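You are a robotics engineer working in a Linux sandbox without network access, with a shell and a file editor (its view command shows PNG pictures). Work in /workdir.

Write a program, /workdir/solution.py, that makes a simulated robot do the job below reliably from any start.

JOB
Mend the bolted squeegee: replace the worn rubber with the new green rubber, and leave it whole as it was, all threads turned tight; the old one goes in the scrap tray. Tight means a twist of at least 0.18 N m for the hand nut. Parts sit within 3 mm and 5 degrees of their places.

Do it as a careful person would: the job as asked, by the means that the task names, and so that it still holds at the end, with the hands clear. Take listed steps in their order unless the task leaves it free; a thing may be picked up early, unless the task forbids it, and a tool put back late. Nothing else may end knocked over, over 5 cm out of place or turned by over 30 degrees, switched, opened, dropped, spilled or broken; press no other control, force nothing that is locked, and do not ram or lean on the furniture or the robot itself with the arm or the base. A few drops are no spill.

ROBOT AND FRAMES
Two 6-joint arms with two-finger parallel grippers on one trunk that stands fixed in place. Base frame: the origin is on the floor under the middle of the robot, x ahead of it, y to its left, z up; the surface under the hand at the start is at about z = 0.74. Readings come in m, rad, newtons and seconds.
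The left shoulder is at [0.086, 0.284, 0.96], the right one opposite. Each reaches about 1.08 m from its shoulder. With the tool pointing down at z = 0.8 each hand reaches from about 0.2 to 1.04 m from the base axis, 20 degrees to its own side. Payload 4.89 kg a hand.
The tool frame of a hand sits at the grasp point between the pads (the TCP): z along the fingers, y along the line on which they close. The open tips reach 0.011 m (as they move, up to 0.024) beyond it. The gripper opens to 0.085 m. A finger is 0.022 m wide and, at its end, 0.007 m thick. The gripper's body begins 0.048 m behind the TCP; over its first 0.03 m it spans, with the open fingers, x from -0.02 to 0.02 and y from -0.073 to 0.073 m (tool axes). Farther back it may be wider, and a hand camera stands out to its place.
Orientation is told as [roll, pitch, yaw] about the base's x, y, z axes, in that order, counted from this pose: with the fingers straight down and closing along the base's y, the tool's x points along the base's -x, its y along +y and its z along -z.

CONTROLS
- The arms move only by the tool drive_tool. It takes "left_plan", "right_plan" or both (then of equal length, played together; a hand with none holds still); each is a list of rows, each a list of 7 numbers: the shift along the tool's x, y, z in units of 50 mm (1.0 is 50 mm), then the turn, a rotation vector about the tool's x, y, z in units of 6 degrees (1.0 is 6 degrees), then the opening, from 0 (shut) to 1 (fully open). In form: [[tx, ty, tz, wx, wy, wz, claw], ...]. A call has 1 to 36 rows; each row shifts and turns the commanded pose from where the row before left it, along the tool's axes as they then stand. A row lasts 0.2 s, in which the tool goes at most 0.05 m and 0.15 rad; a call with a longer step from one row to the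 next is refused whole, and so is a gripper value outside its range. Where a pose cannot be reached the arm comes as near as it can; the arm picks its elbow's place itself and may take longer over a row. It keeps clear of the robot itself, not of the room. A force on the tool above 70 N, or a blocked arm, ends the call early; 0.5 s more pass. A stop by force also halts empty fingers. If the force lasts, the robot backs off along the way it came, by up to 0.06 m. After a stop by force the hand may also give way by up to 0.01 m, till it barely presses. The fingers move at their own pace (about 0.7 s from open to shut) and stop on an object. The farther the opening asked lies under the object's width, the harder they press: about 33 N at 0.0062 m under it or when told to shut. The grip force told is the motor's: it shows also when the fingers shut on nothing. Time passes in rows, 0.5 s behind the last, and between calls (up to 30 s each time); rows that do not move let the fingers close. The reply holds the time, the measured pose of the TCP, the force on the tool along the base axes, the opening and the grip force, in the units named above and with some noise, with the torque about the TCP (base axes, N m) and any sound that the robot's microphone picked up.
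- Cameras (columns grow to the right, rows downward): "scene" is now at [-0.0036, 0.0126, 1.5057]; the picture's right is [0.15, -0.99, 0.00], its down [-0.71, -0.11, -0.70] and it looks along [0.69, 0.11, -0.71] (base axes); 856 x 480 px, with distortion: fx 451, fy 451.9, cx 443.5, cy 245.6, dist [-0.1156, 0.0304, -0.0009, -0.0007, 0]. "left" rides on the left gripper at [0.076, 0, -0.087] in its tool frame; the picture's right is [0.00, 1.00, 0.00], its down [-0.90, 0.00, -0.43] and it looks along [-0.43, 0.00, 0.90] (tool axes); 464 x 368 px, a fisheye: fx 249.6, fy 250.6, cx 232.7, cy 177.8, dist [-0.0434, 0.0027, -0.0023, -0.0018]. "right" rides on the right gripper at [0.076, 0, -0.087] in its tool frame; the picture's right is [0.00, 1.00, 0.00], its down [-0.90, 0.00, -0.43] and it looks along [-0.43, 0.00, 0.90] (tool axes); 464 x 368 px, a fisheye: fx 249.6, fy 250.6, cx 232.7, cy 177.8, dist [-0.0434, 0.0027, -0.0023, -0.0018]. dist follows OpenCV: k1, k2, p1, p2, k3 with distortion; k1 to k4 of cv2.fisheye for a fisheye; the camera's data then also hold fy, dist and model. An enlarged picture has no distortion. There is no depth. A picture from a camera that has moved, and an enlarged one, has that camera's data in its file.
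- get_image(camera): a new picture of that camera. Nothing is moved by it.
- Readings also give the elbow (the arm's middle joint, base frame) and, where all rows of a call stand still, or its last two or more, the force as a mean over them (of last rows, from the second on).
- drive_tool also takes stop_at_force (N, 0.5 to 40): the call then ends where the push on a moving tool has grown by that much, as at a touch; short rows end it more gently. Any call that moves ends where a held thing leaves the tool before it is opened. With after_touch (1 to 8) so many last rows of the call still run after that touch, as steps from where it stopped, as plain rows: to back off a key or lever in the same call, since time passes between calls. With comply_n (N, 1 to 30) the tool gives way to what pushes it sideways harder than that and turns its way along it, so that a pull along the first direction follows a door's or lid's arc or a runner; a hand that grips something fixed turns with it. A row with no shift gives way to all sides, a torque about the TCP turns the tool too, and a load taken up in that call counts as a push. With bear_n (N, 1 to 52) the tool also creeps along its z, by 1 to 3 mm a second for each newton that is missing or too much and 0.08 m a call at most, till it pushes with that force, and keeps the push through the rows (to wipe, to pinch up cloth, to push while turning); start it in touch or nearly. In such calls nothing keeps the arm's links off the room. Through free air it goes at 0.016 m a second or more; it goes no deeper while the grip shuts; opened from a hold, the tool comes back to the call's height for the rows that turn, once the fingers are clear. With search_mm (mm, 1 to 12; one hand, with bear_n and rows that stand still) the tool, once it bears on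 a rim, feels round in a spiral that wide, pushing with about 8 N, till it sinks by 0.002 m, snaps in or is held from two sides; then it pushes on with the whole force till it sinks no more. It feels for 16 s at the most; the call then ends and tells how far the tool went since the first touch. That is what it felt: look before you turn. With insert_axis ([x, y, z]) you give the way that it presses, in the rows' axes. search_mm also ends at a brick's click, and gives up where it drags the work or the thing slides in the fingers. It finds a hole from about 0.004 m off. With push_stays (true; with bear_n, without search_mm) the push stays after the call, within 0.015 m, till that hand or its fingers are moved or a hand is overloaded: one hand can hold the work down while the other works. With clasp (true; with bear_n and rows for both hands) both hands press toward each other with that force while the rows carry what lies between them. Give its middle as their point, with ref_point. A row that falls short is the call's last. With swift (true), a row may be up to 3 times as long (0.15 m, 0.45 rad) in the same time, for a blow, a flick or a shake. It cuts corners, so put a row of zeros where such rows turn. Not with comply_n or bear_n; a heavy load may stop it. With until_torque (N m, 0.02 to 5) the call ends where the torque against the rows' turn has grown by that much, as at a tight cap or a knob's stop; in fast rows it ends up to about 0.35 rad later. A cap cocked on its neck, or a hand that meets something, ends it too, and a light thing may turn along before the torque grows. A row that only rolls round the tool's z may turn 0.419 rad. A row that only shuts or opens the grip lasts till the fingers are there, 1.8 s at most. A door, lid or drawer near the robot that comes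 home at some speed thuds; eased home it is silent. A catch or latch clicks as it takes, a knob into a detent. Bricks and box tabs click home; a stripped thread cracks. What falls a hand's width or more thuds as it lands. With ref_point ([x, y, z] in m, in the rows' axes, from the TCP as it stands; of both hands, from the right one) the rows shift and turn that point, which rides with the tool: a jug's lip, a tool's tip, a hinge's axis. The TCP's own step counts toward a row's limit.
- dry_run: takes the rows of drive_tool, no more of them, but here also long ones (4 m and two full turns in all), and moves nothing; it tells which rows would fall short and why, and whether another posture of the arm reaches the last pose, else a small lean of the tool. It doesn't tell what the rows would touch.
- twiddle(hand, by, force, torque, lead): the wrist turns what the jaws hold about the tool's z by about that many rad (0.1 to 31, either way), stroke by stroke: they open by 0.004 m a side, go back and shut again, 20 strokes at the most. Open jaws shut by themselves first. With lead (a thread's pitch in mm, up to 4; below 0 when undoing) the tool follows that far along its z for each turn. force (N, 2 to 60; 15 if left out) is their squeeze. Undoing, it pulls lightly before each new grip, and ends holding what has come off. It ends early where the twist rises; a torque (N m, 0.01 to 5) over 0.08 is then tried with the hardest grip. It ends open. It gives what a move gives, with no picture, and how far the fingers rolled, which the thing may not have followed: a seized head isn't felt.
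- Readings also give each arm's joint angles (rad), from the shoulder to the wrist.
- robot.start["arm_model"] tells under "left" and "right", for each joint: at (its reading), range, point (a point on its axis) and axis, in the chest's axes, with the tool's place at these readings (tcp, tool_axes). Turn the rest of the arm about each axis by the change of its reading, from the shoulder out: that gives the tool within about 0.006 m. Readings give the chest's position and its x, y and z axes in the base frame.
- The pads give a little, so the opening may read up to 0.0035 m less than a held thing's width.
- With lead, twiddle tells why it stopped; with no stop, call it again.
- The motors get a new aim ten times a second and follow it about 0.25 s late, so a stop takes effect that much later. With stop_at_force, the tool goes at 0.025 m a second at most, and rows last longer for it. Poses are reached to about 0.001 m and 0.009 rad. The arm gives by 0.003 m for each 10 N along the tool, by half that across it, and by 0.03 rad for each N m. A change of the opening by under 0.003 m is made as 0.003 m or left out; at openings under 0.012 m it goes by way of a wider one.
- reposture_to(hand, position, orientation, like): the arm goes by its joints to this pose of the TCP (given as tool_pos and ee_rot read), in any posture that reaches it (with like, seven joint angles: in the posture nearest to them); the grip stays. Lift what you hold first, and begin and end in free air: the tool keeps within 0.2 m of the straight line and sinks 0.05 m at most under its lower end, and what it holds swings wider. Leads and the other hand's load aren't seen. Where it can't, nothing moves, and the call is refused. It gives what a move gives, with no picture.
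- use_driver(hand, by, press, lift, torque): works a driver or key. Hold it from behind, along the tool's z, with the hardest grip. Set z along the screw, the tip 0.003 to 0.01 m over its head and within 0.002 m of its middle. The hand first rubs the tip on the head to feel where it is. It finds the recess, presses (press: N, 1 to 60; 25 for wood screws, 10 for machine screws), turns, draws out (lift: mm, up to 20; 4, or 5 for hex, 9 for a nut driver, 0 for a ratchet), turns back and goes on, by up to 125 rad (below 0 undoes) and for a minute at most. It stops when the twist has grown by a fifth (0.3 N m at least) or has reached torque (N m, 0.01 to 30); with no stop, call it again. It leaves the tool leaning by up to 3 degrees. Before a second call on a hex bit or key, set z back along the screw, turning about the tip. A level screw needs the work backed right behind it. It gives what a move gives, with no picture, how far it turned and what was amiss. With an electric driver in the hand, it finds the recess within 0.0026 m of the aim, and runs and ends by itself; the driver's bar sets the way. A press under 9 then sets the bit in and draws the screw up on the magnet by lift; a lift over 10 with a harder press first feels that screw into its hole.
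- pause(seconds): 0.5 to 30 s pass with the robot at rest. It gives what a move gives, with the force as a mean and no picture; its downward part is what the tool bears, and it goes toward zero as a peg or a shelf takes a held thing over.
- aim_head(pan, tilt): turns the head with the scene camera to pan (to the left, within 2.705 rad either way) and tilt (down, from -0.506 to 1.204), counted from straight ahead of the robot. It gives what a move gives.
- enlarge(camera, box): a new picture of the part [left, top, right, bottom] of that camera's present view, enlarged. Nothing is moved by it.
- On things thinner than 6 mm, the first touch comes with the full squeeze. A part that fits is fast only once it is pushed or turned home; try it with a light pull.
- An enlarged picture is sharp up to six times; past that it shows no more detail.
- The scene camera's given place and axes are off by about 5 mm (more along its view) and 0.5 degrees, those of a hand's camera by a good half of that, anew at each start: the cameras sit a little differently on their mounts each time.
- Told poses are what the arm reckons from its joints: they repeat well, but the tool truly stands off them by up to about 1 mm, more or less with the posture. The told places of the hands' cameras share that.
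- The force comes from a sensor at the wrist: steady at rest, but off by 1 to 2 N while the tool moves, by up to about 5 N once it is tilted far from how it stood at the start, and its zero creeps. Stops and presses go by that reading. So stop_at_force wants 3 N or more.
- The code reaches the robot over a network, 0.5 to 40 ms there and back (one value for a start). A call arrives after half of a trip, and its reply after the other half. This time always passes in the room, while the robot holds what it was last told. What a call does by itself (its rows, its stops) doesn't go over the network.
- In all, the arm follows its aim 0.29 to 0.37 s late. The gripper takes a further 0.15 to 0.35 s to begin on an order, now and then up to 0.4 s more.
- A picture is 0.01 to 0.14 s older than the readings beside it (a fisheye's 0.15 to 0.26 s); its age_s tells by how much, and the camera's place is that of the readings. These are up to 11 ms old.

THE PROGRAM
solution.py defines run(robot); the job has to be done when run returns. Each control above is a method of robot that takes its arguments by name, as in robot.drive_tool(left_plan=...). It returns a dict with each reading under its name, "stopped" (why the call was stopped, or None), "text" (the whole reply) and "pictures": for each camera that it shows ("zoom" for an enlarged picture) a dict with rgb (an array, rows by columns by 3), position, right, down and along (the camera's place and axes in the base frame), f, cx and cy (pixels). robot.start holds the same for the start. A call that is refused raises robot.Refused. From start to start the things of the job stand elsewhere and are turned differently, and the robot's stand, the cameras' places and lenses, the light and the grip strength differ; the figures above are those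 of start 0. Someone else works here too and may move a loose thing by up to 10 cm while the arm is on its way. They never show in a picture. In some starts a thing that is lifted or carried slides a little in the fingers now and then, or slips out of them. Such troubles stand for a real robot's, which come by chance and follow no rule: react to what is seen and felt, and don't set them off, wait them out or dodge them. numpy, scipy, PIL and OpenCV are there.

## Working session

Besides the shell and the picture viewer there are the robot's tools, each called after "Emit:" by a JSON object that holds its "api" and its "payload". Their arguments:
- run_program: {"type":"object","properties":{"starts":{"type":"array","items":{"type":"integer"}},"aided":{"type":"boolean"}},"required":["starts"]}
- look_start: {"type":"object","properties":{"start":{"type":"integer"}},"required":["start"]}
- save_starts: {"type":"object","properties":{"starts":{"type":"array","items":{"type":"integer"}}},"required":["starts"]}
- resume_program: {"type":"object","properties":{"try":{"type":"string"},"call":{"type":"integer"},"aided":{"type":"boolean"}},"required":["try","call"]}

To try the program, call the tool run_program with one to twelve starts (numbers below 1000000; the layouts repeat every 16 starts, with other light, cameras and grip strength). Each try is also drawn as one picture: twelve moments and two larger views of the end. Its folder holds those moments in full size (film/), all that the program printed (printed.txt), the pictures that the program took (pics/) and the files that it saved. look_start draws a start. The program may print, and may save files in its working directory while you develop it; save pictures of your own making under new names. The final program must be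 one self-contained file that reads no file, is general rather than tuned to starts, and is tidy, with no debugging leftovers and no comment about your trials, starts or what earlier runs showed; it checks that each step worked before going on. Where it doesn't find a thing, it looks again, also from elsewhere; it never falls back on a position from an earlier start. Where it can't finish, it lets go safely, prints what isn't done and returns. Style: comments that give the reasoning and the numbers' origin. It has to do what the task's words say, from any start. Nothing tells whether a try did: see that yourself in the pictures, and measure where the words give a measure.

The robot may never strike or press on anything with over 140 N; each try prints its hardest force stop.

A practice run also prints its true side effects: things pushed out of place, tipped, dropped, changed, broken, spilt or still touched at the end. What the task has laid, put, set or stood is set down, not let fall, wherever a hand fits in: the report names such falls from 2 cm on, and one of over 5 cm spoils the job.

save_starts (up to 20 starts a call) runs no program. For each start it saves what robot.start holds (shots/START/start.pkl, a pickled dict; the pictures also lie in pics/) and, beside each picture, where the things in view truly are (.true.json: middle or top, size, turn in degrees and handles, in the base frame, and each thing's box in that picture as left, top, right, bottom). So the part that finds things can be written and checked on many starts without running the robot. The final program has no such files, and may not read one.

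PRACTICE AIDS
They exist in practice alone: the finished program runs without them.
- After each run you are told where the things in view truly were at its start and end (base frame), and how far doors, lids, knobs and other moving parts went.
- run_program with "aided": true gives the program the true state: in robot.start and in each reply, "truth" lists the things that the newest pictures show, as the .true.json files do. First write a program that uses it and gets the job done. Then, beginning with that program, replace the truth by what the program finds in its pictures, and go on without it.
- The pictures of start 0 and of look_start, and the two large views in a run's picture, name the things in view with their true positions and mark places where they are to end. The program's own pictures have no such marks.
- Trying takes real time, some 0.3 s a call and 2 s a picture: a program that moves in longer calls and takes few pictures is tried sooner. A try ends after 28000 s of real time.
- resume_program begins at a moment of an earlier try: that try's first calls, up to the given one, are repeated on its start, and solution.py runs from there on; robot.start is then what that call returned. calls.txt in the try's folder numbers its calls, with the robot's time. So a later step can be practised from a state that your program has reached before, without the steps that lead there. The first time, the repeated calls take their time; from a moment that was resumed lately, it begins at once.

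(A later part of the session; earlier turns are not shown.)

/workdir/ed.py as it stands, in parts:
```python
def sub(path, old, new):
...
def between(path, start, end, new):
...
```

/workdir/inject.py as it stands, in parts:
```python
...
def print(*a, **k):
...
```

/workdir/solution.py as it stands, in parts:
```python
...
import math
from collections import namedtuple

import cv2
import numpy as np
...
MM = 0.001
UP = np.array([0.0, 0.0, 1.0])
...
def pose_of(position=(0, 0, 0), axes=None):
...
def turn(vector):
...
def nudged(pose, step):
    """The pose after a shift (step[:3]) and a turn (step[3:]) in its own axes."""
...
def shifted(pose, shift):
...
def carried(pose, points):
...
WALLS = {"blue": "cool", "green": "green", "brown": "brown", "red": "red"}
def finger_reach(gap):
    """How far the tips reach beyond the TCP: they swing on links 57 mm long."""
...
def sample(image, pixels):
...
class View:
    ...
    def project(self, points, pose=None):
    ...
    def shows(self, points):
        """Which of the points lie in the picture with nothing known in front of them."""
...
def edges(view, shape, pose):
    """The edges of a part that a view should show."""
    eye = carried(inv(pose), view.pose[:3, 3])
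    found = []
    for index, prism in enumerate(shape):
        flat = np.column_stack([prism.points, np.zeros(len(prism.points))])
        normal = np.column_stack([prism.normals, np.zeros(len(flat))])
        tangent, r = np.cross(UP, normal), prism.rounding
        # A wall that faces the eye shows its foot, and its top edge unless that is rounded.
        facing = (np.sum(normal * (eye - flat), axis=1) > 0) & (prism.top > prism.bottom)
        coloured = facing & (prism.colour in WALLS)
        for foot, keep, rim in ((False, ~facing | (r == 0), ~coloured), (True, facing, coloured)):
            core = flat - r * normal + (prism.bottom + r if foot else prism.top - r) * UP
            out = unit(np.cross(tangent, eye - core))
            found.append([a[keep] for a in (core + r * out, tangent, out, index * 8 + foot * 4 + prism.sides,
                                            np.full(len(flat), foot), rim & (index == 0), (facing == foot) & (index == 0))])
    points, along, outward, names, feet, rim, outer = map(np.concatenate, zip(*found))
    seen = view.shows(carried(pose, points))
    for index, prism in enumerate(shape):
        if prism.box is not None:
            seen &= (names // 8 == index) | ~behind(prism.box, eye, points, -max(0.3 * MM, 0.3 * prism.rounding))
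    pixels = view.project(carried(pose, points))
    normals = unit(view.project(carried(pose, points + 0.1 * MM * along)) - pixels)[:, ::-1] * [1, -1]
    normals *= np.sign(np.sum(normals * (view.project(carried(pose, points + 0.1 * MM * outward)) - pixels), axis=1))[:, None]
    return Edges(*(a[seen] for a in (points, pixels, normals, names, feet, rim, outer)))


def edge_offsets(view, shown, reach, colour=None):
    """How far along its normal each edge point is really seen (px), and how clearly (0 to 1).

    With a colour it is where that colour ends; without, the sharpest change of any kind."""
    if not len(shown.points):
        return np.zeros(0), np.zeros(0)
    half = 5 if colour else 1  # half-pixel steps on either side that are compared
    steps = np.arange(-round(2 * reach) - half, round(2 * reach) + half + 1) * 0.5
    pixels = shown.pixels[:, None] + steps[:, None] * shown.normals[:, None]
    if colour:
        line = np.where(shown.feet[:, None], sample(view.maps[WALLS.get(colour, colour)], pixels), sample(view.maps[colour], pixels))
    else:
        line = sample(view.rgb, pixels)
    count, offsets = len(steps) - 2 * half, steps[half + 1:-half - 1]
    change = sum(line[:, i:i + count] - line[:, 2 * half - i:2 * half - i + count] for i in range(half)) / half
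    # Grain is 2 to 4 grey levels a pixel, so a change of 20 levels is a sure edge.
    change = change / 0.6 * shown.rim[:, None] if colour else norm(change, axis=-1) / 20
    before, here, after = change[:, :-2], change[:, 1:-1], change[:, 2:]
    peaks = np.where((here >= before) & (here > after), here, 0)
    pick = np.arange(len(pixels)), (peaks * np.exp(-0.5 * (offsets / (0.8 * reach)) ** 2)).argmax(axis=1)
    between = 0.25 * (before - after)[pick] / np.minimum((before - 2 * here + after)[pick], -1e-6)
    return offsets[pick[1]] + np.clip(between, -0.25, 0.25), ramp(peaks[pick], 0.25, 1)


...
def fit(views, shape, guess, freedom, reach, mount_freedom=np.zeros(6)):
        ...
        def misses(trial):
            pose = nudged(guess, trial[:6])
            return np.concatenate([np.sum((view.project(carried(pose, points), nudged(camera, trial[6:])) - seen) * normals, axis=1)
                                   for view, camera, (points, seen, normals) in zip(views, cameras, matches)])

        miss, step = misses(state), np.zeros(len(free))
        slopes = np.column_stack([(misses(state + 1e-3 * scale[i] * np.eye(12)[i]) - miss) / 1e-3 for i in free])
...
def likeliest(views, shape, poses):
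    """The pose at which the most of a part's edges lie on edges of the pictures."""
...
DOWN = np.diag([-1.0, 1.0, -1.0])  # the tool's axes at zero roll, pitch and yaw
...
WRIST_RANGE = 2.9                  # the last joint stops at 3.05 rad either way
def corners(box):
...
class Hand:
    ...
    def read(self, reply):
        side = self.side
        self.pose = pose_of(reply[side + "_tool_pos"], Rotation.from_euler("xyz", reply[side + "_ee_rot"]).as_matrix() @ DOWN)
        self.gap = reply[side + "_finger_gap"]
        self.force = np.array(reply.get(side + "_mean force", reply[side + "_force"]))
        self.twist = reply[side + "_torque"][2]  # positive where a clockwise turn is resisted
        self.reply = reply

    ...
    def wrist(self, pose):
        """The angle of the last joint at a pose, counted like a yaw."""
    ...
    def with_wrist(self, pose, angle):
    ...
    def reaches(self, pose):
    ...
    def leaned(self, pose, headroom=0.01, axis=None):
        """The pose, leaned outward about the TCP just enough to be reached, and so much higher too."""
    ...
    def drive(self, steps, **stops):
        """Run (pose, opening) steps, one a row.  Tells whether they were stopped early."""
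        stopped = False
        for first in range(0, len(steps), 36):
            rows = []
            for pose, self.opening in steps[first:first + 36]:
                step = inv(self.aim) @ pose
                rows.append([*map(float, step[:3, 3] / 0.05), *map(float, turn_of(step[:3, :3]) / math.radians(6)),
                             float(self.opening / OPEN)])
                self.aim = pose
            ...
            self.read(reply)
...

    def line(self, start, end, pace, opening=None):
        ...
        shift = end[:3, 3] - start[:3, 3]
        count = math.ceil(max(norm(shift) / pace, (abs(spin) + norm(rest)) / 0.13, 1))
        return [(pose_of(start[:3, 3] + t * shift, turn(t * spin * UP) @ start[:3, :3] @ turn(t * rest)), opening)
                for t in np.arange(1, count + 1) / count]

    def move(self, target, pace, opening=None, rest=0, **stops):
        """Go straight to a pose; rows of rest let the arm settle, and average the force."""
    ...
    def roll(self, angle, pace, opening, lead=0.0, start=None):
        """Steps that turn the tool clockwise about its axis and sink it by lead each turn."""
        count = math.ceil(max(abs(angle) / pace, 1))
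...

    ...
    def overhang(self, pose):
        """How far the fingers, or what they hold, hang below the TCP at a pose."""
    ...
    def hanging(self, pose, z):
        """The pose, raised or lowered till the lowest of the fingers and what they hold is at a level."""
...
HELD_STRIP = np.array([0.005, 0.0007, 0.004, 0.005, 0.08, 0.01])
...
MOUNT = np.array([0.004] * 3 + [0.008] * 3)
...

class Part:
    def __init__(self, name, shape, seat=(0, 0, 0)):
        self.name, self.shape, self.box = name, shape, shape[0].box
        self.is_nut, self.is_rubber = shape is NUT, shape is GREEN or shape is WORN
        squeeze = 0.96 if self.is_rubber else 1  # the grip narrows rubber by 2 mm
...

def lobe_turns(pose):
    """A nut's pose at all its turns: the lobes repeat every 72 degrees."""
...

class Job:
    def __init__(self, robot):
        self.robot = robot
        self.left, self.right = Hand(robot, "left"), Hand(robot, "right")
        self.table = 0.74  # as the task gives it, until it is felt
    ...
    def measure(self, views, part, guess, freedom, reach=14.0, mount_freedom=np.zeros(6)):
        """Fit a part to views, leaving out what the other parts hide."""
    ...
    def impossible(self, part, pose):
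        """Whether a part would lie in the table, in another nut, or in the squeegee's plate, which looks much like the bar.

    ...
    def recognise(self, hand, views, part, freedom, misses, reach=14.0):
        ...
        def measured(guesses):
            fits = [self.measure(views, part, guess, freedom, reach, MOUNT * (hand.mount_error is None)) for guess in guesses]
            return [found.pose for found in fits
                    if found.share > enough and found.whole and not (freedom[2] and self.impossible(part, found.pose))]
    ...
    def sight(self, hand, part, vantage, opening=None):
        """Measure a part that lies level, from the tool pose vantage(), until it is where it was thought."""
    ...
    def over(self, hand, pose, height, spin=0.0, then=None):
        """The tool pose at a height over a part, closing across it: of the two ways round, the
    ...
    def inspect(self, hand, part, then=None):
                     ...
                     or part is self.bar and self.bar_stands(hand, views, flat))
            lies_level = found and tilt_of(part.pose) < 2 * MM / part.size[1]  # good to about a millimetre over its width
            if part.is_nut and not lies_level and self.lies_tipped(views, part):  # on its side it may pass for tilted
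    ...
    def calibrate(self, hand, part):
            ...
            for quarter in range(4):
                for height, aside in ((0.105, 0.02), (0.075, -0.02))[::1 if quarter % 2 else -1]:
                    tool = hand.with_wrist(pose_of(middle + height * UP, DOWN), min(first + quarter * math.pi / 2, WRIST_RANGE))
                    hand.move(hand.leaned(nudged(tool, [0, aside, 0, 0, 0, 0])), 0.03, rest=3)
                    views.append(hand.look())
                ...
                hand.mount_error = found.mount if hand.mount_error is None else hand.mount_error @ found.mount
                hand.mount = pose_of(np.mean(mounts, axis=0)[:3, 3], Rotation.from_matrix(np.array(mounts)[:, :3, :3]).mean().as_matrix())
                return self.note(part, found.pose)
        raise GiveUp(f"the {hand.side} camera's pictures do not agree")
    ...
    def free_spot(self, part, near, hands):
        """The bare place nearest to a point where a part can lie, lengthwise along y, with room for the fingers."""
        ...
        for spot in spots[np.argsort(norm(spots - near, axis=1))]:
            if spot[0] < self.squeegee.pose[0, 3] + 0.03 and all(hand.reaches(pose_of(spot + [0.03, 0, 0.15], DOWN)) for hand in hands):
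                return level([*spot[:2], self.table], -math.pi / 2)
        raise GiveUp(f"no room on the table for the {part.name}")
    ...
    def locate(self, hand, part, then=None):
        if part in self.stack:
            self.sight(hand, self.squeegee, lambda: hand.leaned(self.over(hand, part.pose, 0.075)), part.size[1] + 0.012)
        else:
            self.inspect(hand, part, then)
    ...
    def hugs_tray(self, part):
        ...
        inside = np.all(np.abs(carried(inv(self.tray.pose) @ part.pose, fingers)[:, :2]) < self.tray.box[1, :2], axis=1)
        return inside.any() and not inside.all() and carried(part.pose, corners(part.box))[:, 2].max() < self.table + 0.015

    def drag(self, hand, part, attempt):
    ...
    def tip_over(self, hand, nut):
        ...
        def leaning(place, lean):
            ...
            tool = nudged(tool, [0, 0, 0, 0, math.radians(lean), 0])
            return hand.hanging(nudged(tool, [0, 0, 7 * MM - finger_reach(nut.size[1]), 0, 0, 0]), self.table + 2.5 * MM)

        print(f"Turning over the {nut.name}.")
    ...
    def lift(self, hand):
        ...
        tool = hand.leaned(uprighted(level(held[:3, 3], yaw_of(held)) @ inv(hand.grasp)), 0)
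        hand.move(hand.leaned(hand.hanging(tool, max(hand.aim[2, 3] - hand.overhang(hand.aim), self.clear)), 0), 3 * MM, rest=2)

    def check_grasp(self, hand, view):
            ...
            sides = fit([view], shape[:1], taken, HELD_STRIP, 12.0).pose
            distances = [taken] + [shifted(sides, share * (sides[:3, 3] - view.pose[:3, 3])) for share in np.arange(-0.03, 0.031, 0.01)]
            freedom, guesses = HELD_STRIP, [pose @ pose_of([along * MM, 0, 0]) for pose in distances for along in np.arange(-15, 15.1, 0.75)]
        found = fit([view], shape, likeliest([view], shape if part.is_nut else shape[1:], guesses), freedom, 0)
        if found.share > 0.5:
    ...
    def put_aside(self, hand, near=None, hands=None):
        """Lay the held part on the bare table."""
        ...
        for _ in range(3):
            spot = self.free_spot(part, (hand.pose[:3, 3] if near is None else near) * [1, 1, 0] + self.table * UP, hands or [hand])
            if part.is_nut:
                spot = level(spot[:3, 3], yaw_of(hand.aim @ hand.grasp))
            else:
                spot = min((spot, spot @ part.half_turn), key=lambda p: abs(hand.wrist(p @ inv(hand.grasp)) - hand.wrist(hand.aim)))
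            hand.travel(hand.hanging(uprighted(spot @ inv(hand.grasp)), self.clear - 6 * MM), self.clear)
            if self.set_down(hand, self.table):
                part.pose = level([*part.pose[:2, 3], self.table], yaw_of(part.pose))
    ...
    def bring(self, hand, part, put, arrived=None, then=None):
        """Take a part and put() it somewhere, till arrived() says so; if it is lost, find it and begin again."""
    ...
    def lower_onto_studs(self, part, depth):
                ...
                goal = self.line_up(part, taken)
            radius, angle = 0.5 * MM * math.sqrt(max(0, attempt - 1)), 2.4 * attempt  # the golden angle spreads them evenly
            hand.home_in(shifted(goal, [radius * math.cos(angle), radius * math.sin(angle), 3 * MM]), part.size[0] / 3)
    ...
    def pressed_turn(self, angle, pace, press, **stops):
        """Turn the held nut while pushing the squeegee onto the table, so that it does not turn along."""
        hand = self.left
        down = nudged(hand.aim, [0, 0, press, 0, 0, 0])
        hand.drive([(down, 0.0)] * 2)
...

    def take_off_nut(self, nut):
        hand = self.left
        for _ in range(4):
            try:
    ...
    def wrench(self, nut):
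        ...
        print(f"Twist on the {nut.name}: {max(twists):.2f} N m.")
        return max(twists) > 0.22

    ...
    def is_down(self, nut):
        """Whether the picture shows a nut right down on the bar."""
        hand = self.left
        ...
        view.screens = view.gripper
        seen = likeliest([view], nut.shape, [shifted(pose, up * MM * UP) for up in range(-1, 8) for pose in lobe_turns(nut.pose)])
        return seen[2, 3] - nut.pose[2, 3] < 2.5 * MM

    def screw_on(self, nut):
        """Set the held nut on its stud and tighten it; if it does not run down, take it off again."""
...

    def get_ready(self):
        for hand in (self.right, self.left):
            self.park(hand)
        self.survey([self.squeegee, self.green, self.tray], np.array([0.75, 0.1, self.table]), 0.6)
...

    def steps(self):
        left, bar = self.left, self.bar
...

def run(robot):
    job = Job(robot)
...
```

```bash
cd /workdir; cp -r src src_050; cp solution.py tmp/before.py; python - <<'E'
from ed import *
# ---- wrapping only ----
sub('c', '''(core + r * out, tangent, out, index * 8 + foot * 4 + prism.sides,
                                            np.full(len(flat), foot), rim & (index == 0), (facing == foot) & (index == 0))])''',
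'''(core + r * out, tangent, out, index * 8 + foot * 4 + prism.sides,
                                            np.full(len(flat), foot), rim & (index == 0),
                                            (facing == foot) & (index == 0))])''')
sub('c', '''    normals *= np.sign(np.sum(normals * (view.project(carried(pose, points + 0.1 * MM * outward)) - pixels), axis=1))[:, None]
''', '''    outside = view.project(carried(pose, points + 0.1 * MM * outward)) - pixels
    normals *= np.sign(np.sum(normals * outside, axis=1))[:, None]
''')
sub('c', '''        line = np.where(shown.feet[:, None], sample(view.maps[WALLS.get(colour, colour)], pixels), sample(view.maps[colour], pixels))
''', '''        wall, top = view.maps[WALLS.get(colour, colour)], view.maps[colour]
        line = np.where(shown.feet[:, None], sample(wall, pixels), sample(top, pixels))
''')
sub('c', '''            return np.concatenate([np.sum((view.project(carried(pose, points), nudged(camera, trial[6:])) - seen) * normals, axis=1)
                                   for view, camera, (points, seen, normals) in zip(views, cameras, matches)])
''', '''            return np.concatenate([
                np.sum((view.project(carried(pose, points), nudged(camera, trial[6:])) - seen) * normals, axis=1)
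                for view, camera, (points, seen, normals) in zip(views, cameras, matches)])
''')
sub('d', '''        self.pose = pose_of(reply[side + "_tool_pos"], Rotation.from_euler("xyz", reply[side + "_ee_rot"]).as_matrix() @ DOWN)
''', '''        axes = Rotation.from_euler("xyz", reply[side + "_ee_rot"]).as_matrix() @ DOWN
        self.pose = pose_of(reply[side + "_tool_pos"], axes)
''')
sub('e', '''would lie in the table, in another nut, or in the squeegee's plate, which looks much like the bar.''',
 '''would lie in the table, in another nut, or in the plate, which looks much like the bar.''')
sub('e', '''            fits = [self.measure(views, part, guess, freedom, reach, MOUNT * (hand.mount_error is None)) for guess in guesses]
''', '''            mount_freedom = MOUNT * (hand.mount_error is None)
            fits = [self.measure(views, part, guess, freedom, reach, mount_freedom) for guess in guesses]
''')
sub('e', '''2 * MM / part.size[1]  # good to about a millimetre over its width''', '''2 * MM / part.size[1]  # heights are seen to about 1 mm''')
sub('e', '''                for height, aside in ((0.105, 0.02), (0.075, -0.02))[::1 if quarter % 2 else -1]:
                    tool = hand.with_wrist(pose_of(middle + height * UP, DOWN), min(first + quarter * math.pi / 2, WRIST_RANGE))
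''', '''                wrist = min(first + quarter * math.pi / 2, WRIST_RANGE)
                for height, aside in ((0.105, 0.02), (0.075, -0.02))[::1 if quarter % 2 else -1]:
                    tool = hand.with_wrist(pose_of(middle + height * UP, DOWN), wrist)
''')
sub('e', '''                hand.mount = pose_of(np.mean(mounts, axis=0)[:3, 3], Rotation.from_matrix(np.array(mounts)[:, :3, :3]).mean().as_matrix())
''', '''                axes = Rotation.from_matrix(np.array(mounts)[:, :3, :3]).mean().as_matrix()
                hand.mount = pose_of(np.mean(mounts, axis=0)[:3, 3], axes)
''')
sub('e', '''            if spot[0] < self.squeegee.pose[0, 3] + 0.03 and all(hand.reaches(pose_of(spot + [0.03, 0, 0.15], DOWN)) for hand in hands):
''', '''            in_reach = all(hand.reaches(pose_of(spot + [0.03, 0, 0.15], DOWN)) for hand in hands)  # to look at it, too
            if in_reach and spot[0] < self.squeegee.pose[0, 3] + 0.03:  # farther back stands the leaflet
''')
sub('e', '''        if part in self.stack:
            self.sight(hand, self.squeegee, lambda: hand.leaned(self.over(hand, part.pose, 0.075)), part.size[1] + 0.012)
''', '''        """Measure a loose part by itself, and one that sits on the studs by the squeegee."""
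        if part in self.stack:
            opening = part.size[1] + 0.012
            self.sight(hand, self.squeegee, lambda: hand.leaned(self.over(hand, part.pose, 0.075)), opening)
''')
sub('e', '''        return inside.any() and not inside.all() and carried(part.pose, corners(part.box))[:, 2].max() < self.table + 0.015
''', '''        flat = carried(part.pose, corners(part.box))[:, 2].max() < self.table + 0.015
        return flat and inside.any() and not inside.all()
''')
sub('e', '''            return hand.hanging(nudged(tool, [0, 0, 7 * MM - finger_reach(nut.size[1]), 0, 0, 0]), self.table + 2.5 * MM)
''', '''            tool = nudged(tool, [0, 0, 7 * MM - finger_reach(nut.size[1]), 0, 0, 0])  # the tips 7 mm past its middle
            return hand.hanging(tool, self.table + 2.5 * MM)
''')
sub('e', '''        hand.move(hand.leaned(hand.hanging(tool, max(hand.aim[2, 3] - hand.overhang(hand.aim), self.clear)), 0), 3 * MM, rest=2)
''', '''        height = max(hand.aim[2, 3] - hand.overhang(hand.aim), self.clear)
        hand.move(hand.leaned(hand.hanging(tool, height), 0), 3 * MM, rest=2)
''')
sub('e', '''            distances = [taken] + [shifted(sides, share * (sides[:3, 3] - view.pose[:3, 3])) for share in np.arange(-0.03, 0.031, 0.01)]
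            freedom, guesses = HELD_STRIP, [pose @ pose_of([along * MM, 0, 0]) for pose in distances for along in np.arange(-15, 15.1, 0.75)]
''', '''            ray = sides[:3, 3] - view.pose[:3, 3]
            distances = [taken] + [shifted(sides, share * ray) for share in np.arange(-0.03, 0.031, 0.01)]
            guesses = [pose @ pose_of([along * MM, 0, 0]) for pose in distances for along in np.arange(-15, 15.1, 0.75)]
            freedom = HELD_STRIP
''')
sub('e', '''            spot = self.free_spot(part, (hand.pose[:3, 3] if near is None else near) * [1, 1, 0] + self.table * UP, hands or [hand])
''', '''            wanted = (hand.pose[:3, 3] if near is None else near) * [1, 1, 0] + self.table * UP
            spot = self.free_spot(part, wanted, hands or [hand])
''')
sub('e', '''                spot = min((spot, spot @ part.half_turn), key=lambda p: abs(hand.wrist(p @ inv(hand.grasp)) - hand.wrist(hand.aim)))
''', '''                spot = min((spot, spot @ part.half_turn),
                           key=lambda p: abs(hand.wrist(p @ inv(hand.grasp)) - hand.wrist(hand.aim)))
''')
sub('e', '''2.4 * attempt  # the golden angle spreads them evenly''', '''2.4 * attempt  # the golden angle''')
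sub('e', '''        seen = likeliest([view], nut.shape, [shifted(pose, up * MM * UP) for up in range(-1, 8) for pose in lobe_turns(nut.pose)])
''', '''        heights = [shifted(pose, up * MM * UP) for up in range(-1, 8) for pose in lobe_turns(nut.pose)]
        seen = likeliest([view], nut.shape, heights)
''')
between('e', '    def steps(self):', 'def run(robot):', '''    def take_off_bar(self):
        """It waits to the left, out of the way of the nuts and of the worn rubber."""
        hand = self.left
        self.bring(hand, self.bar, lambda: self.put_aside(hand, hand.pose[:3, 3] + [-0.1, 0.2, 0]))

    def put_on_nut(self, nut):
        self.bring(self.left, nut, lambda: self.screw_on(nut))

    def steps(self):
        """(name, action) of each step, in the order of the leaflet on the table."""
        return [("look round", self.get_ready),
                *[(f"take off the {nut.name}", partial(self.take_off_nut, nut)) for nut in self.nuts],
                ("take off the clamp bar", self.take_off_bar),
                ("put the worn rubber in the scrap tray", self.scrap_worn_rubber),
                ("put on the green rubber", partial(self.fit_strip, self.green)),
                ("put on the clamp bar", partial(self.fit_strip, self.bar)),
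                *[(f"put on and tighten the {nut.name}", partial(self.put_on_nut, nut)) for nut in self.nuts],
                ("take the hands away", partial(self.park, self.left))]


''')
sub('a', 'from collections import namedtuple\n', 'from collections import namedtuple\nfrom functools import partial\n')
# ---- comments ----
sub('e', '''class Part:
''', '''class Part:
    """A thing of the job, with its pose as last measured."""

''')
sub('e', '''class Job:
''', '''class Job:
    """What is known of the table and the parts, and the steps that change it."""

''')
sub('d', '''        count = math.ceil(max(norm(shift) / pace, (abs(spin) + norm(rest)) / 0.13, 1))
''', '''        count = math.ceil(max(norm(shift) / pace, (abs(spin) + norm(rest)) / 0.13, 1))  # a row may turn 0.15 rad
''')
sub('d', '''"""Steps that turn the tool clockwise about its axis and sink it by lead each turn."""''',
 '''"""Steps that turn the tool clockwise about its axis (0.419 rad a row at most) and sink it by lead each turn."""''')
sub('d', '''"""Run (pose, opening) steps, one a row.  Tells whether they were stopped early."""''',
 '''"""Run (pose, opening) steps, one a row, 36 rows a call.  Tells whether they were stopped early."""''')
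sub('e', '''        """Turn the held nut while pushing the squeegee onto the table, so that it does not turn along."""''',
 '''        """Turn the held nut while pushing the squeegee onto the table, so that it does not turn along.

        The arm gives by press, at 3.3 N a millimetre.  Tells whether it was stopped, and the turns made."""''')
sub('e', '''    def take_off_nut(self, nut):
''', '''    def take_off_nut(self, nut):
        """Unscrew a nut and lay it on the table."""
''')
sub('e', '''        return max(twists) > 0.22''', '''        return max(twists) > 0.22  # the 0.18 asked, and four times the sensor's noise''')
sub('e', '''    def get_ready(self):
''', '''    def get_ready(self):
        """Find the parts anywhere in the arms' reach, feel the table and learn the left camera's mounting."""
''')
sub('e', '''        """Whether the picture shows a nut right down on the bar."""''',
 '''        """Whether the picture shows a nut right down on the bar; a cocked one is tight up to 6 mm higher."""''')
E
python build_final.py; awk 'length > 120 {print NR": "$0}' solution.py; cp solution.py solution_051.py; grep -n -i "start\b\|trial\|run \b" solution.py | grep '#\|"""'; python -c "import solution"
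```

```text
1501 lines; longest 120
1372:        """Run down the nut between the fingers and turn it tight.  Tells whether it got tight."""
1393:        """Set the held nut on its stud and tighten it; if it does not run down, take it off again."""
```

```bash
cd /workdir; python - <<'E'
import cv2, json
im=cv2.imread('runs/050_start1095/pics/006_scene.png'); cv2.imwrite('tmp/a.png', cv2.resize(im[60:260,280:600],None,fx=3,fy=3,interpolation=cv2.INTER_CUBIC))
E
grep -h "  regrip" runs/050_*/debug.txt | python -c "
import sys,re,numpy as np
v=[float(re.findall(r'[-\d.]+',l.replace('np.float64',''))[-1]) for l in sys.stdin]; print('idle twist: sd of successive differences /sqrt2', np.std(np.diff(v))/2**.5, 'range',min(v),max(v))"
```

```text
idle twist: sd of successive differences /sqrt2 0.009239894837792533 range -0.06 0.03
```

View /workdir/tmp/a.png

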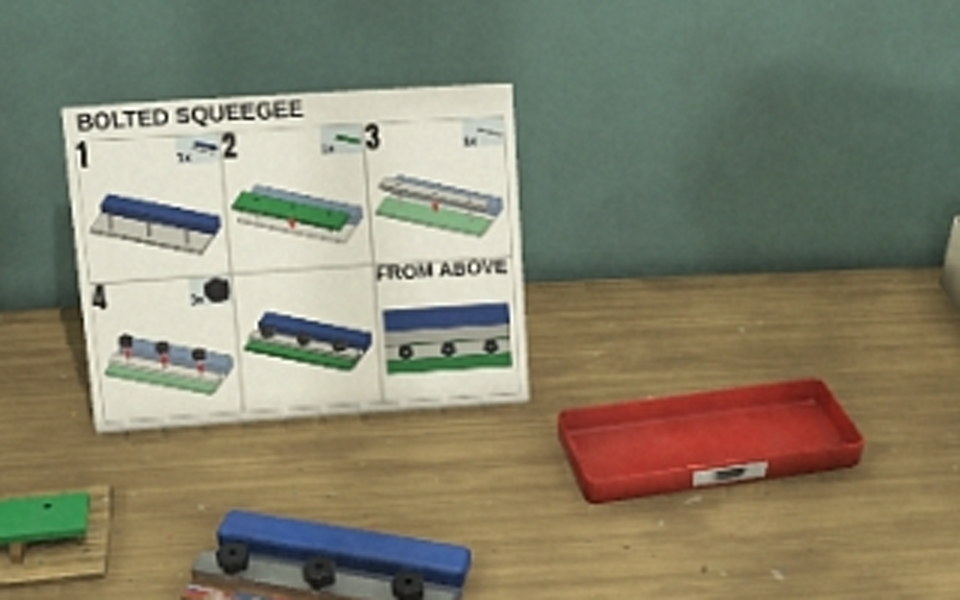

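```bash
cd /workdir; python - <<'E'
from ed import *
sub('e', '"""(name, action) of each step, in the order of the leaflet on the table."""', '"""(name, action) of each step.  The squeegee goes together in the order that its leaflet shows."""')
E
python build_final.py; cp solution.py solution_051.py; cp -r src src_051; md5sum solution.py
```

```text
1501 lines; longest 120
882c9ee8a4a1449763854acae8606ae4  solution.py
```

Emit:
{"api": "run_program", "payload": {"starts": [74,75,76,77,78,79,80,81,82,83,84,85]}}

```text
start 74: the program ran to its end; ended at 1140 s after 567 calls; force stops 0; side effects: none; picture: runs/051_start74/film.png
truly, at the start (base frame, m): squeegee handle middle [0.783, 0.102, 0.758], turned -86.0 degrees; green rubber middle [0.952, 0.454, 0.765], turned -115.0 degrees; clamp bar middle [0.754, 0.1, 0.76], turned -86.0 degrees; hand nut middle [0.749, 0.175, 0.773], turned -86.0 degrees; hand nut middle [0.754, 0.1, 0.773], turned -86.0 degrees; hand nut middle [0.76, 0.025, 0.773], turned -86.0 degrees; worn rubber middle [0.743, 0.099, 0.751], turned -86.0 degrees; scrap tray top [0.926, -0.225, 0.744], turned -99.0 degrees; scrap tray middle [0.926, -0.225, 0.755], turned -99.0 degrees
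truly, at the end (base frame, m): squeegee handle middle [0.792, 0.107, 0.758], turned -79.0 degrees; green rubber middle [0.754, 0.1, 0.751], turned -79.0 degrees; clamp bar middle [0.764, 0.102, 0.76], turned -79.0 degrees; hand nut middle [0.75, 0.175, 0.773], turned -66.0 degrees; hand nut middle [0.765, 0.102, 0.773], turned -67.0 degrees; hand nut middle [0.779, 0.028, 0.773], turned -69.0 degrees; worn rubber middle [0.924, -0.228, 0.748], turned -99.0 degrees; scrap tray top [0.926, -0.225, 0.744], turned -99.0 degrees; folded teal t-shirt middle [0.755, -0.629, 0.792], turned -90.0 degrees; folded teal t-shirt middle [0.762, -0.623, 0.771], turned -89.0 degrees; folded teal t-shirt middle [0.754, -0.631, 0.75], turned -91.0 degrees
Twist on the first nut: 0.35 N m.
Twist on the second nut: 0.31 N m.
Twist on the third nut: 0.34 N m.
The squeegee is mended.

start 75: the program ran to its end; ended at 1129 s after 582 calls; force stops 0; side effects: none; picture: runs/051_start75/film.png
truly, at the start (base frame, m): squeegee handle middle [0.801, 0.08, 0.758], turned -108.0 degrees; green rubber middle [0.947, 0.401, 0.765], turned -73.0 degrees; clamp bar middle [0.774, 0.089, 0.76], turned -108.0 degrees; hand nut middle [0.797, 0.16, 0.773], turned -108.0 degrees; hand nut middle [0.774, 0.089, 0.773], turned -108.0 degrees; hand nut middle [0.75, 0.018, 0.773], turned -108.0 degrees; worn rubber middle [0.763, 0.092, 0.751], turned -108.0 degrees; scrap tray top [0.91, -0.24, 0.744], turned -73.0 degrees; scrap tray middle [0.91, -0.24, 0.755], turned -73.0 degrees; folded teal t-shirt middle [0.755, -0.679, 0.792], turned -90.0 degrees; folded teal t-shirt middle [0.762, -0.673, 0.771], turned -89.0 degrees; spares board middle [0.947, 0.401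, 0.75], turned -73.0 degrees; folded teal t-shirt middle [0.754, -0.681, 0.75], turned -91.0 degrees
truly, at the end (base frame, m): squeegee handle middle [0.811, 0.082, 0.758], turned -106.0 degrees; green rubber middle [0.773, 0.093, 0.751], turned -106.0 degrees; clamp bar middle [0.784, 0.091, 0.76], turned -106.0 degrees; hand nut middle [0.804, 0.162, 0.773], turned 78.0 degrees; hand nut middle [0.784, 0.09, 0.773], turned -109.0 degrees; hand nut middle [0.764, 0.018, 0.773], turned -85.0 degrees; worn rubber middle [0.912, -0.244, 0.748], turned -74.0 degrees; scrap tray top [0.91, -0.24, 0.744], turned -73.0 degrees; folded teal t-shirt middle [0.755, -0.679, 0.792], turned -90.0 degrees; folded teal t-shirt middle [0.762, -0.673, 0.771], turned -89.0 degrees; folded teal t-shirt middle [0.754, -0.681, 0.75], turned -91.0 degrees
Twist on the first nut: 0.31 N m.
Twist on the second nut: 0.37 N m.
Twist on the third nut: 0.31 N m.
The squeegee is mended.

start 76: the program ran to its end; ended at 1175 s after 596 calls; force stops 0; side effects: none; picture: runs/051_start76/film.png
truly, at the start (base frame, m): squeegee handle middle [0.842, 0.129, 0.758], turned -38.0 degrees; green rubber middle [0.891, 0.414, 0.765], turned -103.0 degrees; clamp bar middle [0.825, 0.106, 0.76], turned -38.0 degrees; hand nut middle [0.765, 0.152, 0.773], turned -38.0 degrees; hand nut middle [0.825, 0.106, 0.773], turned -38.0 degrees; hand nut middle [0.884, 0.06, 0.773], turned -38.0 degrees; worn rubber middle [0.818, 0.097, 0.751], turned -38.0 degrees; scrap tray top [0.9, -0.208, 0.744], turned -96.0 degrees; spares board middle [0.891, 0.414, 0.75], turned -103.0 degrees
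truly, at the end (base frame, m): squeegee handle middle [0.841, 0.141, 0.758], turned -33.0 degrees; green rubber middle [0.82, 0.108, 0.751], turned -33.0 degrees; clamp bar middle [0.826, 0.117, 0.76], turned -33.0 degrees; hand nut middle [0.762, 0.158, 0.773], turned -28.0 degrees; hand nut middle [0.825, 0.117, 0.773], turned -34.0 degrees; hand nut middle [0.888, 0.076, 0.773], turned -13.0 degrees; worn rubber middle [0.902, -0.209, 0.748], turned -96.0 degrees; scrap tray top [0.901, -0.208, 0.744], turned -96.0 degrees; folded teal t-shirt middle [0.655, -0.629, 0.792], turned -90.0 degrees; folded teal t-shirt middle [0.662, -0.623, 0.771], turned -89.0 degrees; folded teal t-shirt middle [0.654, -0.631, 0.75], turned -91.0 degrees
Once more: the fingers did not close on the first nut.
Twist on the first nut: 0.35 N m.
Twist on the second nut: 0.36 N m.
Twist on the third nut: 0.30 N m.
The squeegee is mended.

start 77: the program ran to its end; ended at 1078 s after 566 calls; force stops 0; side effects: none; picture: runs/051_start77/film.png
truly, at the start (base frame, m): squeegee handle middle [0.784, 0.157, 0.758], turned -131.0 degrees; green rubber middle [0.89, 0.46, 0.765], turned -98.0 degrees; clamp bar middle [0.763, 0.175, 0.76], turned -131.0 degrees; hand nut middle [0.812, 0.232, 0.773], turned -131.0 degrees; hand nut middle [0.763, 0.175, 0.773], turned -131.0 degrees; hand nut middle [0.713, 0.119, 0.773], turned -131.0 degrees; worn rubber middle [0.755, 0.183, 0.751], turned -131.0 degrees; scrap tray top [0.855, -0.161, 0.744], turned -78.0 degrees; spares board middle [0.89, 0.46, 0.75], turned -98.0 degrees; scrap tray middle [0.855, -0.161, 0.755], turned -78.0 degrees
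truly, at the end (base frame, m): squeegee handle middle [0.788, 0.15, 0.758], turned -130.0 degrees; green rubber middle [0.758, 0.174, 0.751], turned -130.0 degrees; clamp bar middle [0.767, 0.168, 0.76], turned -129.0 degrees; hand nut middle [0.814, 0.226, 0.773], turned 54.0 degrees; hand nut middle [0.766, 0.168, 0.773], turned 47.0 degrees; hand nut middle [0.719, 0.11, 0.773], turned 48.0 degrees; worn rubber middle [0.855, -0.164, 0.748], turned -79.0 degrees; scrap tray top [0.855, -0.161, 0.744], turned -78.0 degrees; folded teal t-shirt middle [0.705, -0.579, 0.792], turned -90.0 degrees; folded teal t-shirt middle [0.712, -0.573, 0.771], turned -89.0 degrees; folded teal t-shirt middle [0.704, -0.581, 0.75], turned -91.0 degrees; spares board middle [0.89, 0.46, 0.75], turned -98.0 degrees
Twist on the first nut: 0.33 N m.
Twist on the second nut: 0.34 N m.
Twist on the third nut: 0.32 N m.
The squeegee is mended.

start 78: the program ran to its end; ended at 1155 s after 574 calls; force stops 0; side effects: none; picture: runs/051_start78/film.png
truly, at the start (base frame, m): squeegee handle middle [0.888, 0.199, 0.758], turned -85.0 degrees; green rubber middle [0.805, 0.475, 0.765], turned -87.0 degrees; clamp bar middle [0.86, 0.197, 0.76], turned -85.0 degrees; hand nut middle [0.854, 0.272, 0.773], turned -85.0 degrees; hand nut middle [0.86, 0.197, 0.773], turned -85.0 degrees; hand nut middle [0.866, 0.122, 0.773], turned -85.0 degrees; worn rubber middle [0.849, 0.196, 0.751], turned -85.0 degrees; scrap tray top [0.843, -0.104, 0.744], turned -95.0 degrees; spares board middle [0.805, 0.475, 0.75], turned -87.0 degrees; scrap tray middle [0.843, -0.104, 0.755], turned -95.0 degrees; folded teal t-shirt middle [0.655, -0.529, 0.792], turned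 -90.0 degrees; folded teal t-shirt middle [0.662, -0.523, 0.771], turned -89.0 degrees
truly, at the end (base frame, m): squeegee handle middle [0.904, 0.214, 0.758], turned -83.0 degrees; green rubber middle [0.864, 0.21, 0.751], turned -83.0 degrees; clamp bar middle [0.875, 0.21, 0.76], turned -83.0 degrees; hand nut middle [0.867, 0.285, 0.773], turned -55.0 degrees; hand nut middle [0.876, 0.21, 0.773], turned -69.0 degrees; hand nut middle [0.885, 0.136, 0.773], turned -71.0 degrees; worn rubber middle [0.844, -0.104, 0.748], turned -95.0 degrees; scrap tray top [0.843, -0.104, 0.744], turned -95.0 degrees; folded teal t-shirt middle [0.655, -0.529, 0.792], turned -90.0 degrees; folded teal t-shirt middle [0.662, -0.523, 0.771], turned -89.0 degrees; folded teal t-shirt middle [0.654, -0.531, 0.75], turned -91.0 degrees; spares board middle [0.805, 0.475, 0.75], turned -87.0 degrees
Twist on the first nut: 0.32 N m.
Twist on the second nut: 0.36 N m.
Twist on the third nut: 0.34 N m.
The squeegee is mended.

start 79: the program ran to its end; ended at 1254 s after 646 calls; force stops 0; side effects: none; picture: runs/051_start79/film.png
truly, at the start (base frame, m): squeegee handle middle [0.815, 0.215, 0.758], turned -137.0 degrees; green rubber middle [0.848, 0.57, 0.765], turned -112.0 degrees; clamp bar middle [0.796, 0.236, 0.76], turned -137.0 degrees; hand nut middle [0.851, 0.287, 0.773], turned -137.0 degrees; hand nut middle [0.796, 0.236, 0.773], turned -137.0 degrees; hand nut middle [0.741, 0.184, 0.773], turned -137.0 degrees; worn rubber middle [0.788, 0.244, 0.751], turned -137.0 degrees; scrap tray top [0.9, -0.121, 0.744], turned -92.0 degrees; scrap tray middle [0.9, -0.121, 0.755], turned -92.0 degrees
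truly, at the end (base frame, m): squeegee handle middle [0.823, 0.216, 0.758], turned -135.0 degrees; green rubber middle [0.795, 0.244, 0.751], turned -135.0 degrees; clamp bar middle [0.802, 0.236, 0.76], turned -135.0 degrees; hand nut middle [0.856, 0.29, 0.773], turned 61.0 degrees; hand nut middle [0.803, 0.237, 0.773], turned 54.0 degrees; hand nut middle [0.75, 0.183, 0.773], turned 44.0 degrees; worn rubber middle [0.9, -0.123, 0.748], turned -92.0 degrees; scrap tray top [0.9, -0.121, 0.744], turned -92.0 degrees; folded teal t-shirt middle [0.655, -0.529, 0.792], turned -90.0 degrees; folded teal t-shirt middle [0.662, -0.523, 0.771], turned -89.0 degrees; folded teal t-shirt middle [0.654, -0.531, 0.75], turned -91.0 degrees; spares board middle [0.847, 0.57, 0.75], turned -112.0 degrees
Once more: the worn rubber slipped out of the fingers.
Once more: the worn rubber was laid flat, to be taken squarely.
Once more: the worn rubber slipped out of the fingers.
Twist on the first nut: 0.31 N m.
Twist on the second nut: 0.32 N m.
Twist on the third nut: 0.31 N m.
The squeegee is mended.

start 80: the program ran to its end; ended at 1077 s after 565 calls; force stops 0; side effects: none; picture: runs/051_start80/film.png
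truly, at the start (base frame, m): squeegee handle middle [0.73, 0.096, 0.758], turned -135.0 degrees; green rubber middle [0.863, 0.429, 0.765], turned -108.0 degrees; clamp bar middle [0.71, 0.116, 0.76], turned -135.0 degrees; hand nut middle [0.762, 0.169, 0.773], turned -135.0 degrees; hand nut middle [0.71, 0.116, 0.773], turned -135.0 degrees; hand nut middle [0.657, 0.063, 0.773], turned -135.0 degrees; worn rubber middle [0.702, 0.124, 0.751], turned -135.0 degrees; scrap tray top [0.841, -0.184, 0.744], turned -84.0 degrees; scrap tray middle [0.841, -0.184, 0.755], turned -84.0 degrees; spares board middle [0.863, 0.429, 0.75], turned -108.0 degrees
truly, at the end (base frame, m): squeegee handle middle [0.734, 0.088, 0.758], turned -136.0 degrees; green rubber middle [0.707, 0.117, 0.751], turned -136.0 degrees; clamp bar middle [0.714, 0.109, 0.76], turned -135.0 degrees; hand nut middle [0.768, 0.161, 0.773], turned 45.0 degrees; hand nut middle [0.714, 0.109, 0.773], turned 41.0 degrees; hand nut middle [0.66, 0.056, 0.773], turned 46.0 degrees; worn rubber middle [0.84, -0.186, 0.748], turned -84.0 degrees; scrap tray top [0.841, -0.184, 0.744], turned -84.0 degrees; folded teal t-shirt middle [0.655, -0.579, 0.792], turned -90.0 degrees; folded teal t-shirt middle [0.662, -0.573, 0.771], turned -89.0 degrees; folded teal t-shirt middle [0.654, -0.581, 0.75], turned -91.0 degrees; spares board middle [0.863, 0.429, 0.75], turned -108.0 degrees
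Twist on the first nut: 0.39 N m.
Twist on the second nut: 0.32 N m.
Twist on the third nut: 0.29 N m.
The squeegee is mended.

start 81: the program ran to its end; ended at 1146 s after 578 calls; force stops 0; side effects: none; picture: runs/051_start81/film.png
truly, at the start (base frame, m): squeegee handle middle [0.904, 0.218, 0.758], turned -98.0 degrees; green rubber middle [0.911, 0.569, 0.765], turned -123.0 degrees; clamp bar middle [0.876, 0.222, 0.76], turned -98.0 degrees; hand nut middle [0.886, 0.297, 0.773], turned -98.0 degrees; hand nut middle [0.876, 0.222, 0.773], turned -98.0 degrees; hand nut middle [0.866, 0.148, 0.773], turned -98.0 degrees; worn rubber middle [0.865, 0.224, 0.751], turned -98.0 degrees; scrap tray top [0.97, -0.127, 0.744], turned -90.0 degrees; spares board middle [0.911, 0.569, 0.75], turned -123.0 degrees
truly, at the end (base frame, m): squeegee handle middle [0.918, 0.223, 0.758], turned -96.0 degrees; green rubber middle [0.879, 0.227, 0.751], turned -96.0 degrees; clamp bar middle [0.889, 0.226, 0.76], turned -96.0 degrees; hand nut middle [0.897, 0.3, 0.773], turned 82.0 degrees; hand nut middle [0.89, 0.226, 0.773], turned 84.0 degrees; hand nut middle [0.882, 0.151, 0.773], turned -179.0 degrees; worn rubber middle [0.974, -0.13, 0.748], turned -91.0 degrees; scrap tray top [0.97, -0.127, 0.744], turned -90.0 degrees; folded teal t-shirt middle [0.755, -0.529, 0.792], turned -90.0 degrees; folded teal t-shirt middle [0.762, -0.523, 0.771], turned -89.0 degrees; folded teal t-shirt middle [0.754, -0.531, 0.75], turned -91.0 degrees
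Twist on the first nut: 0.32 N m.
Twist on the second nut: 0.33 N m.
Looking for the third nut.
Twist on the third nut: 0.30 N m.
The squeegee is mended.

start 82: the program ran to its end; ended at 1108 s after 558 calls; force stops 0; side effects: none; picture: runs/051_start82/film.png
truly, at the start (base frame, m): squeegee handle middle [0.828, 0.097, 0.758], turned -140.0 degrees; green rubber middle [0.984, 0.443, 0.765], turned -102.0 degrees; clamp bar middle [0.809, 0.119, 0.76], turned -140.0 degrees; hand nut middle [0.867, 0.167, 0.773], turned -140.0 degrees; hand nut middle [0.809, 0.119, 0.773], turned -140.0 degrees; hand nut middle [0.752, 0.071, 0.773], turned -140.0 degrees; worn rubber middle [0.802, 0.127, 0.751], turned -140.0 degrees; scrap tray top [0.913, -0.209, 0.744], turned -93.0 degrees; spares board middle [0.984, 0.443, 0.75], turned -102.0 degrees
truly, at the end (base frame, m): squeegee handle middle [0.829, 0.098, 0.758], turned -138.0 degrees; green rubber middle [0.804, 0.127, 0.751], turned -138.0 degrees; clamp bar middle [0.811, 0.119, 0.76], turned -138.0 degrees; hand nut middle [0.866, 0.17, 0.773], turned 59.0 degrees; hand nut middle [0.81, 0.119, 0.773], turned 37.0 degrees; hand nut middle [0.755, 0.069, 0.773], turned 47.0 degrees; worn rubber middle [0.912, -0.211, 0.748], turned -93.0 degrees; scrap tray top [0.913, -0.209, 0.744], turned -93.0 degrees; folded teal t-shirt middle [0.755, -0.629, 0.792], turned -90.0 degrees; folded teal t-shirt middle [0.762, -0.623, 0.771], turned -89.0 degrees; folded teal t-shirt middle [0.754, -0.631, 0.75], turned -91.0 degrees
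Twist on the first nut: 0.30 N m.
Twist on the second nut: 0.37 N m.
Twist on the third nut: 0.32 N m.
The squeegee is mended.

start 83: the program ran to its end; ended at 1304 s after 670 calls; force stops 0; side effects: none; picture: runs/051_start83/film.png
truly, at the start (base frame, m): squeegee handle middle [0.915, 0.25, 0.758], turned -73.0 degrees; green rubber middle [0.872, 0.538, 0.765], turned -72.0 degrees; clamp bar middle [0.887, 0.242, 0.76], turned -73.0 degrees; hand nut middle [0.865, 0.313, 0.773], turned -73.0 degrees; hand nut middle [0.887, 0.242, 0.773], turned -73.0 degrees; hand nut middle [0.909, 0.17, 0.773], turned -73.0 degrees; worn rubber middle [0.877, 0.238, 0.751], turned -73.0 degrees; scrap tray top [0.886, -0.069, 0.744], turned -101.0 degrees; scrap tray middle [0.886, -0.069, 0.755], turned -101.0 degrees
truly, at the end (base frame, m): squeegee handle middle [0.923, 0.254, 0.758], turned -67.0 degrees; green rubber middle [0.887, 0.239, 0.751], turned -67.0 degrees; clamp bar middle [0.897, 0.243, 0.76], turned -67.0 degrees; hand nut middle [0.867, 0.312, 0.773], turned -61.0 degrees; hand nut middle [0.897, 0.243, 0.773], turned -65.0 degrees; hand nut middle [0.927, 0.174, 0.773], turned 74.0 degrees; worn rubber middle [0.885, -0.072, 0.748], turned -101.0 degrees; scrap tray top [0.886, -0.069, 0.744], turned -101.0 degrees; folded teal t-shirt middle [0.705, -0.529, 0.792], turned -90.0 degrees; folded teal t-shirt middle [0.712, -0.523, 0.771], turned -89.0 degrees; folded teal t-shirt middle [0.704, -0.531, 0.75], turned -91.0 degrees; spares board middle [0.873, 0.538, 0.75], turned -72.0 degrees
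Once more: the third nut slipped out of the fingers.
Looking for the third nut.
Turning over the third nut.
Turning over the third nut.
Twist on the first nut: 0.32 N m.
Twist on the second nut: 0.32 N m.
Twist on the third nut: 0.41 N m.
The squeegee is mended.

start 84: the program ran to its end; ended at 1068 s after 564 calls; force stops 0; side effects: none; picture: runs/051_start84/film.png
truly, at the start (base frame, m): squeegee handle middle [0.775, 0.12, 0.758], turned -123.0 degrees; green rubber middle [0.847, 0.402, 0.765], turned -108.0 degrees; clamp bar middle [0.751, 0.136, 0.76], turned -123.0 degrees; hand nut middle [0.793, 0.198, 0.773], turned -123.0 degrees; hand nut middle [0.751, 0.136, 0.773], turned -123.0 degrees; hand nut middle [0.71, 0.073, 0.773], turned -123.0 degrees; worn rubber middle [0.742, 0.142, 0.751], turned -123.0 degrees; scrap tray top [0.825, -0.242, 0.744], turned -96.0 degrees; spares board middle [0.847, 0.402, 0.75], turned -108.0 degrees; scrap tray middle [0.825, -0.242, 0.755], turned -96.0 degrees
truly, at the end (base frame, m): squeegee handle middle [0.789, 0.12, 0.758], turned -121.0 degrees; green rubber middle [0.755, 0.14, 0.751], turned -121.0 degrees; clamp bar middle [0.764, 0.135, 0.76], turned -121.0 degrees; hand nut middle [0.803, 0.199, 0.773], turned 59.0 degrees; hand nut middle [0.765, 0.134, 0.773], turned 56.0 degrees; hand nut middle [0.726, 0.07, 0.773], turned 59.0 degrees; worn rubber middle [0.825, -0.245, 0.748], turned -96.0 degrees; scrap tray top [0.825, -0.242, 0.744], turned -96.0 degrees; folded teal t-shirt middle [0.655, -0.629, 0.792], turned -90.0 degrees; folded teal t-shirt middle [0.662, -0.623, 0.771], turned -89.0 degrees; folded teal t-shirt middle [0.654, -0.631,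 0.75], turned -91.0 degrees; spares board middle [0.847, 0.402, 0.75], turned -108.0 degrees
Looking for the scrap tray.
Twist on the first nut: 0.31 N m.
Twist on the second nut: 0.31 N m.
Twist on the third nut: 0.30 N m.
The squeegee is mended.

start 85: the program ran to its end; ended at 1107 s after 567 calls; force stops 0; side effects: none; picture: runs/051_start85/film.png
truly, at the start (base frame, m): squeegee handle middle [0.697, 0.201, 0.758], turned -136.0 degrees; green rubber middle [0.834, 0.498, 0.765], turned -76.0 degrees; clamp bar middle [0.677, 0.222, 0.76], turned -136.0 degrees; hand nut middle [0.731, 0.274, 0.773], turned -136.0 degrees; hand nut middle [0.677, 0.222, 0.773], turned -136.0 degrees; hand nut middle [0.623, 0.17, 0.773], turned -136.0 degrees; worn rubber middle [0.669, 0.23, 0.751], turned -136.0 degrees; scrap tray top [0.835, -0.116, 0.744], turned -88.0 degrees; spares board middle [0.834, 0.498, 0.75], turned -76.0 degrees; scrap tray middle [0.835, -0.116, 0.755], turned -88.0 degrees
truly, at the end (base frame, m): squeegee handle middle [0.699, 0.202, 0.758], turned -133.0 degrees; green rubber middle [0.671, 0.229, 0.751], turned -133.0 degrees; clamp bar middle [0.678, 0.222, 0.76], turned -133.0 degrees; hand nut middle [0.73, 0.276, 0.773], turned 54.0 degrees; hand nut middle [0.679, 0.222, 0.773], turned 49.0 degrees; hand nut middle [0.627, 0.167, 0.773], turned 42.0 degrees; worn rubber middle [0.824, -0.127, 0.748], turned -91.0 degrees; scrap tray top [0.835, -0.116, 0.744], turned -88.0 degrees; folded teal t-shirt middle [0.655, -0.529, 0.792], turned -90.0 degrees; folded teal t-shirt middle [0.662, -0.523, 0.771], turned -89.0 degrees; folded teal t-shirt middle [0.654, -0.531, 0.75], turned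 -91.0 degrees; spares board middle [0.834, 0.498, 0.75], turned -76.0 degrees
Once more: the worn rubber slipped out of the fingers.
Once more: the clamp bar slipped out of the fingers.
Twist on the first nut: 0.26 N m.
Twist on the second nut: 0.31 N m.
Twist on the third nut: 0.36 N m.
The squeegee is mended.
```

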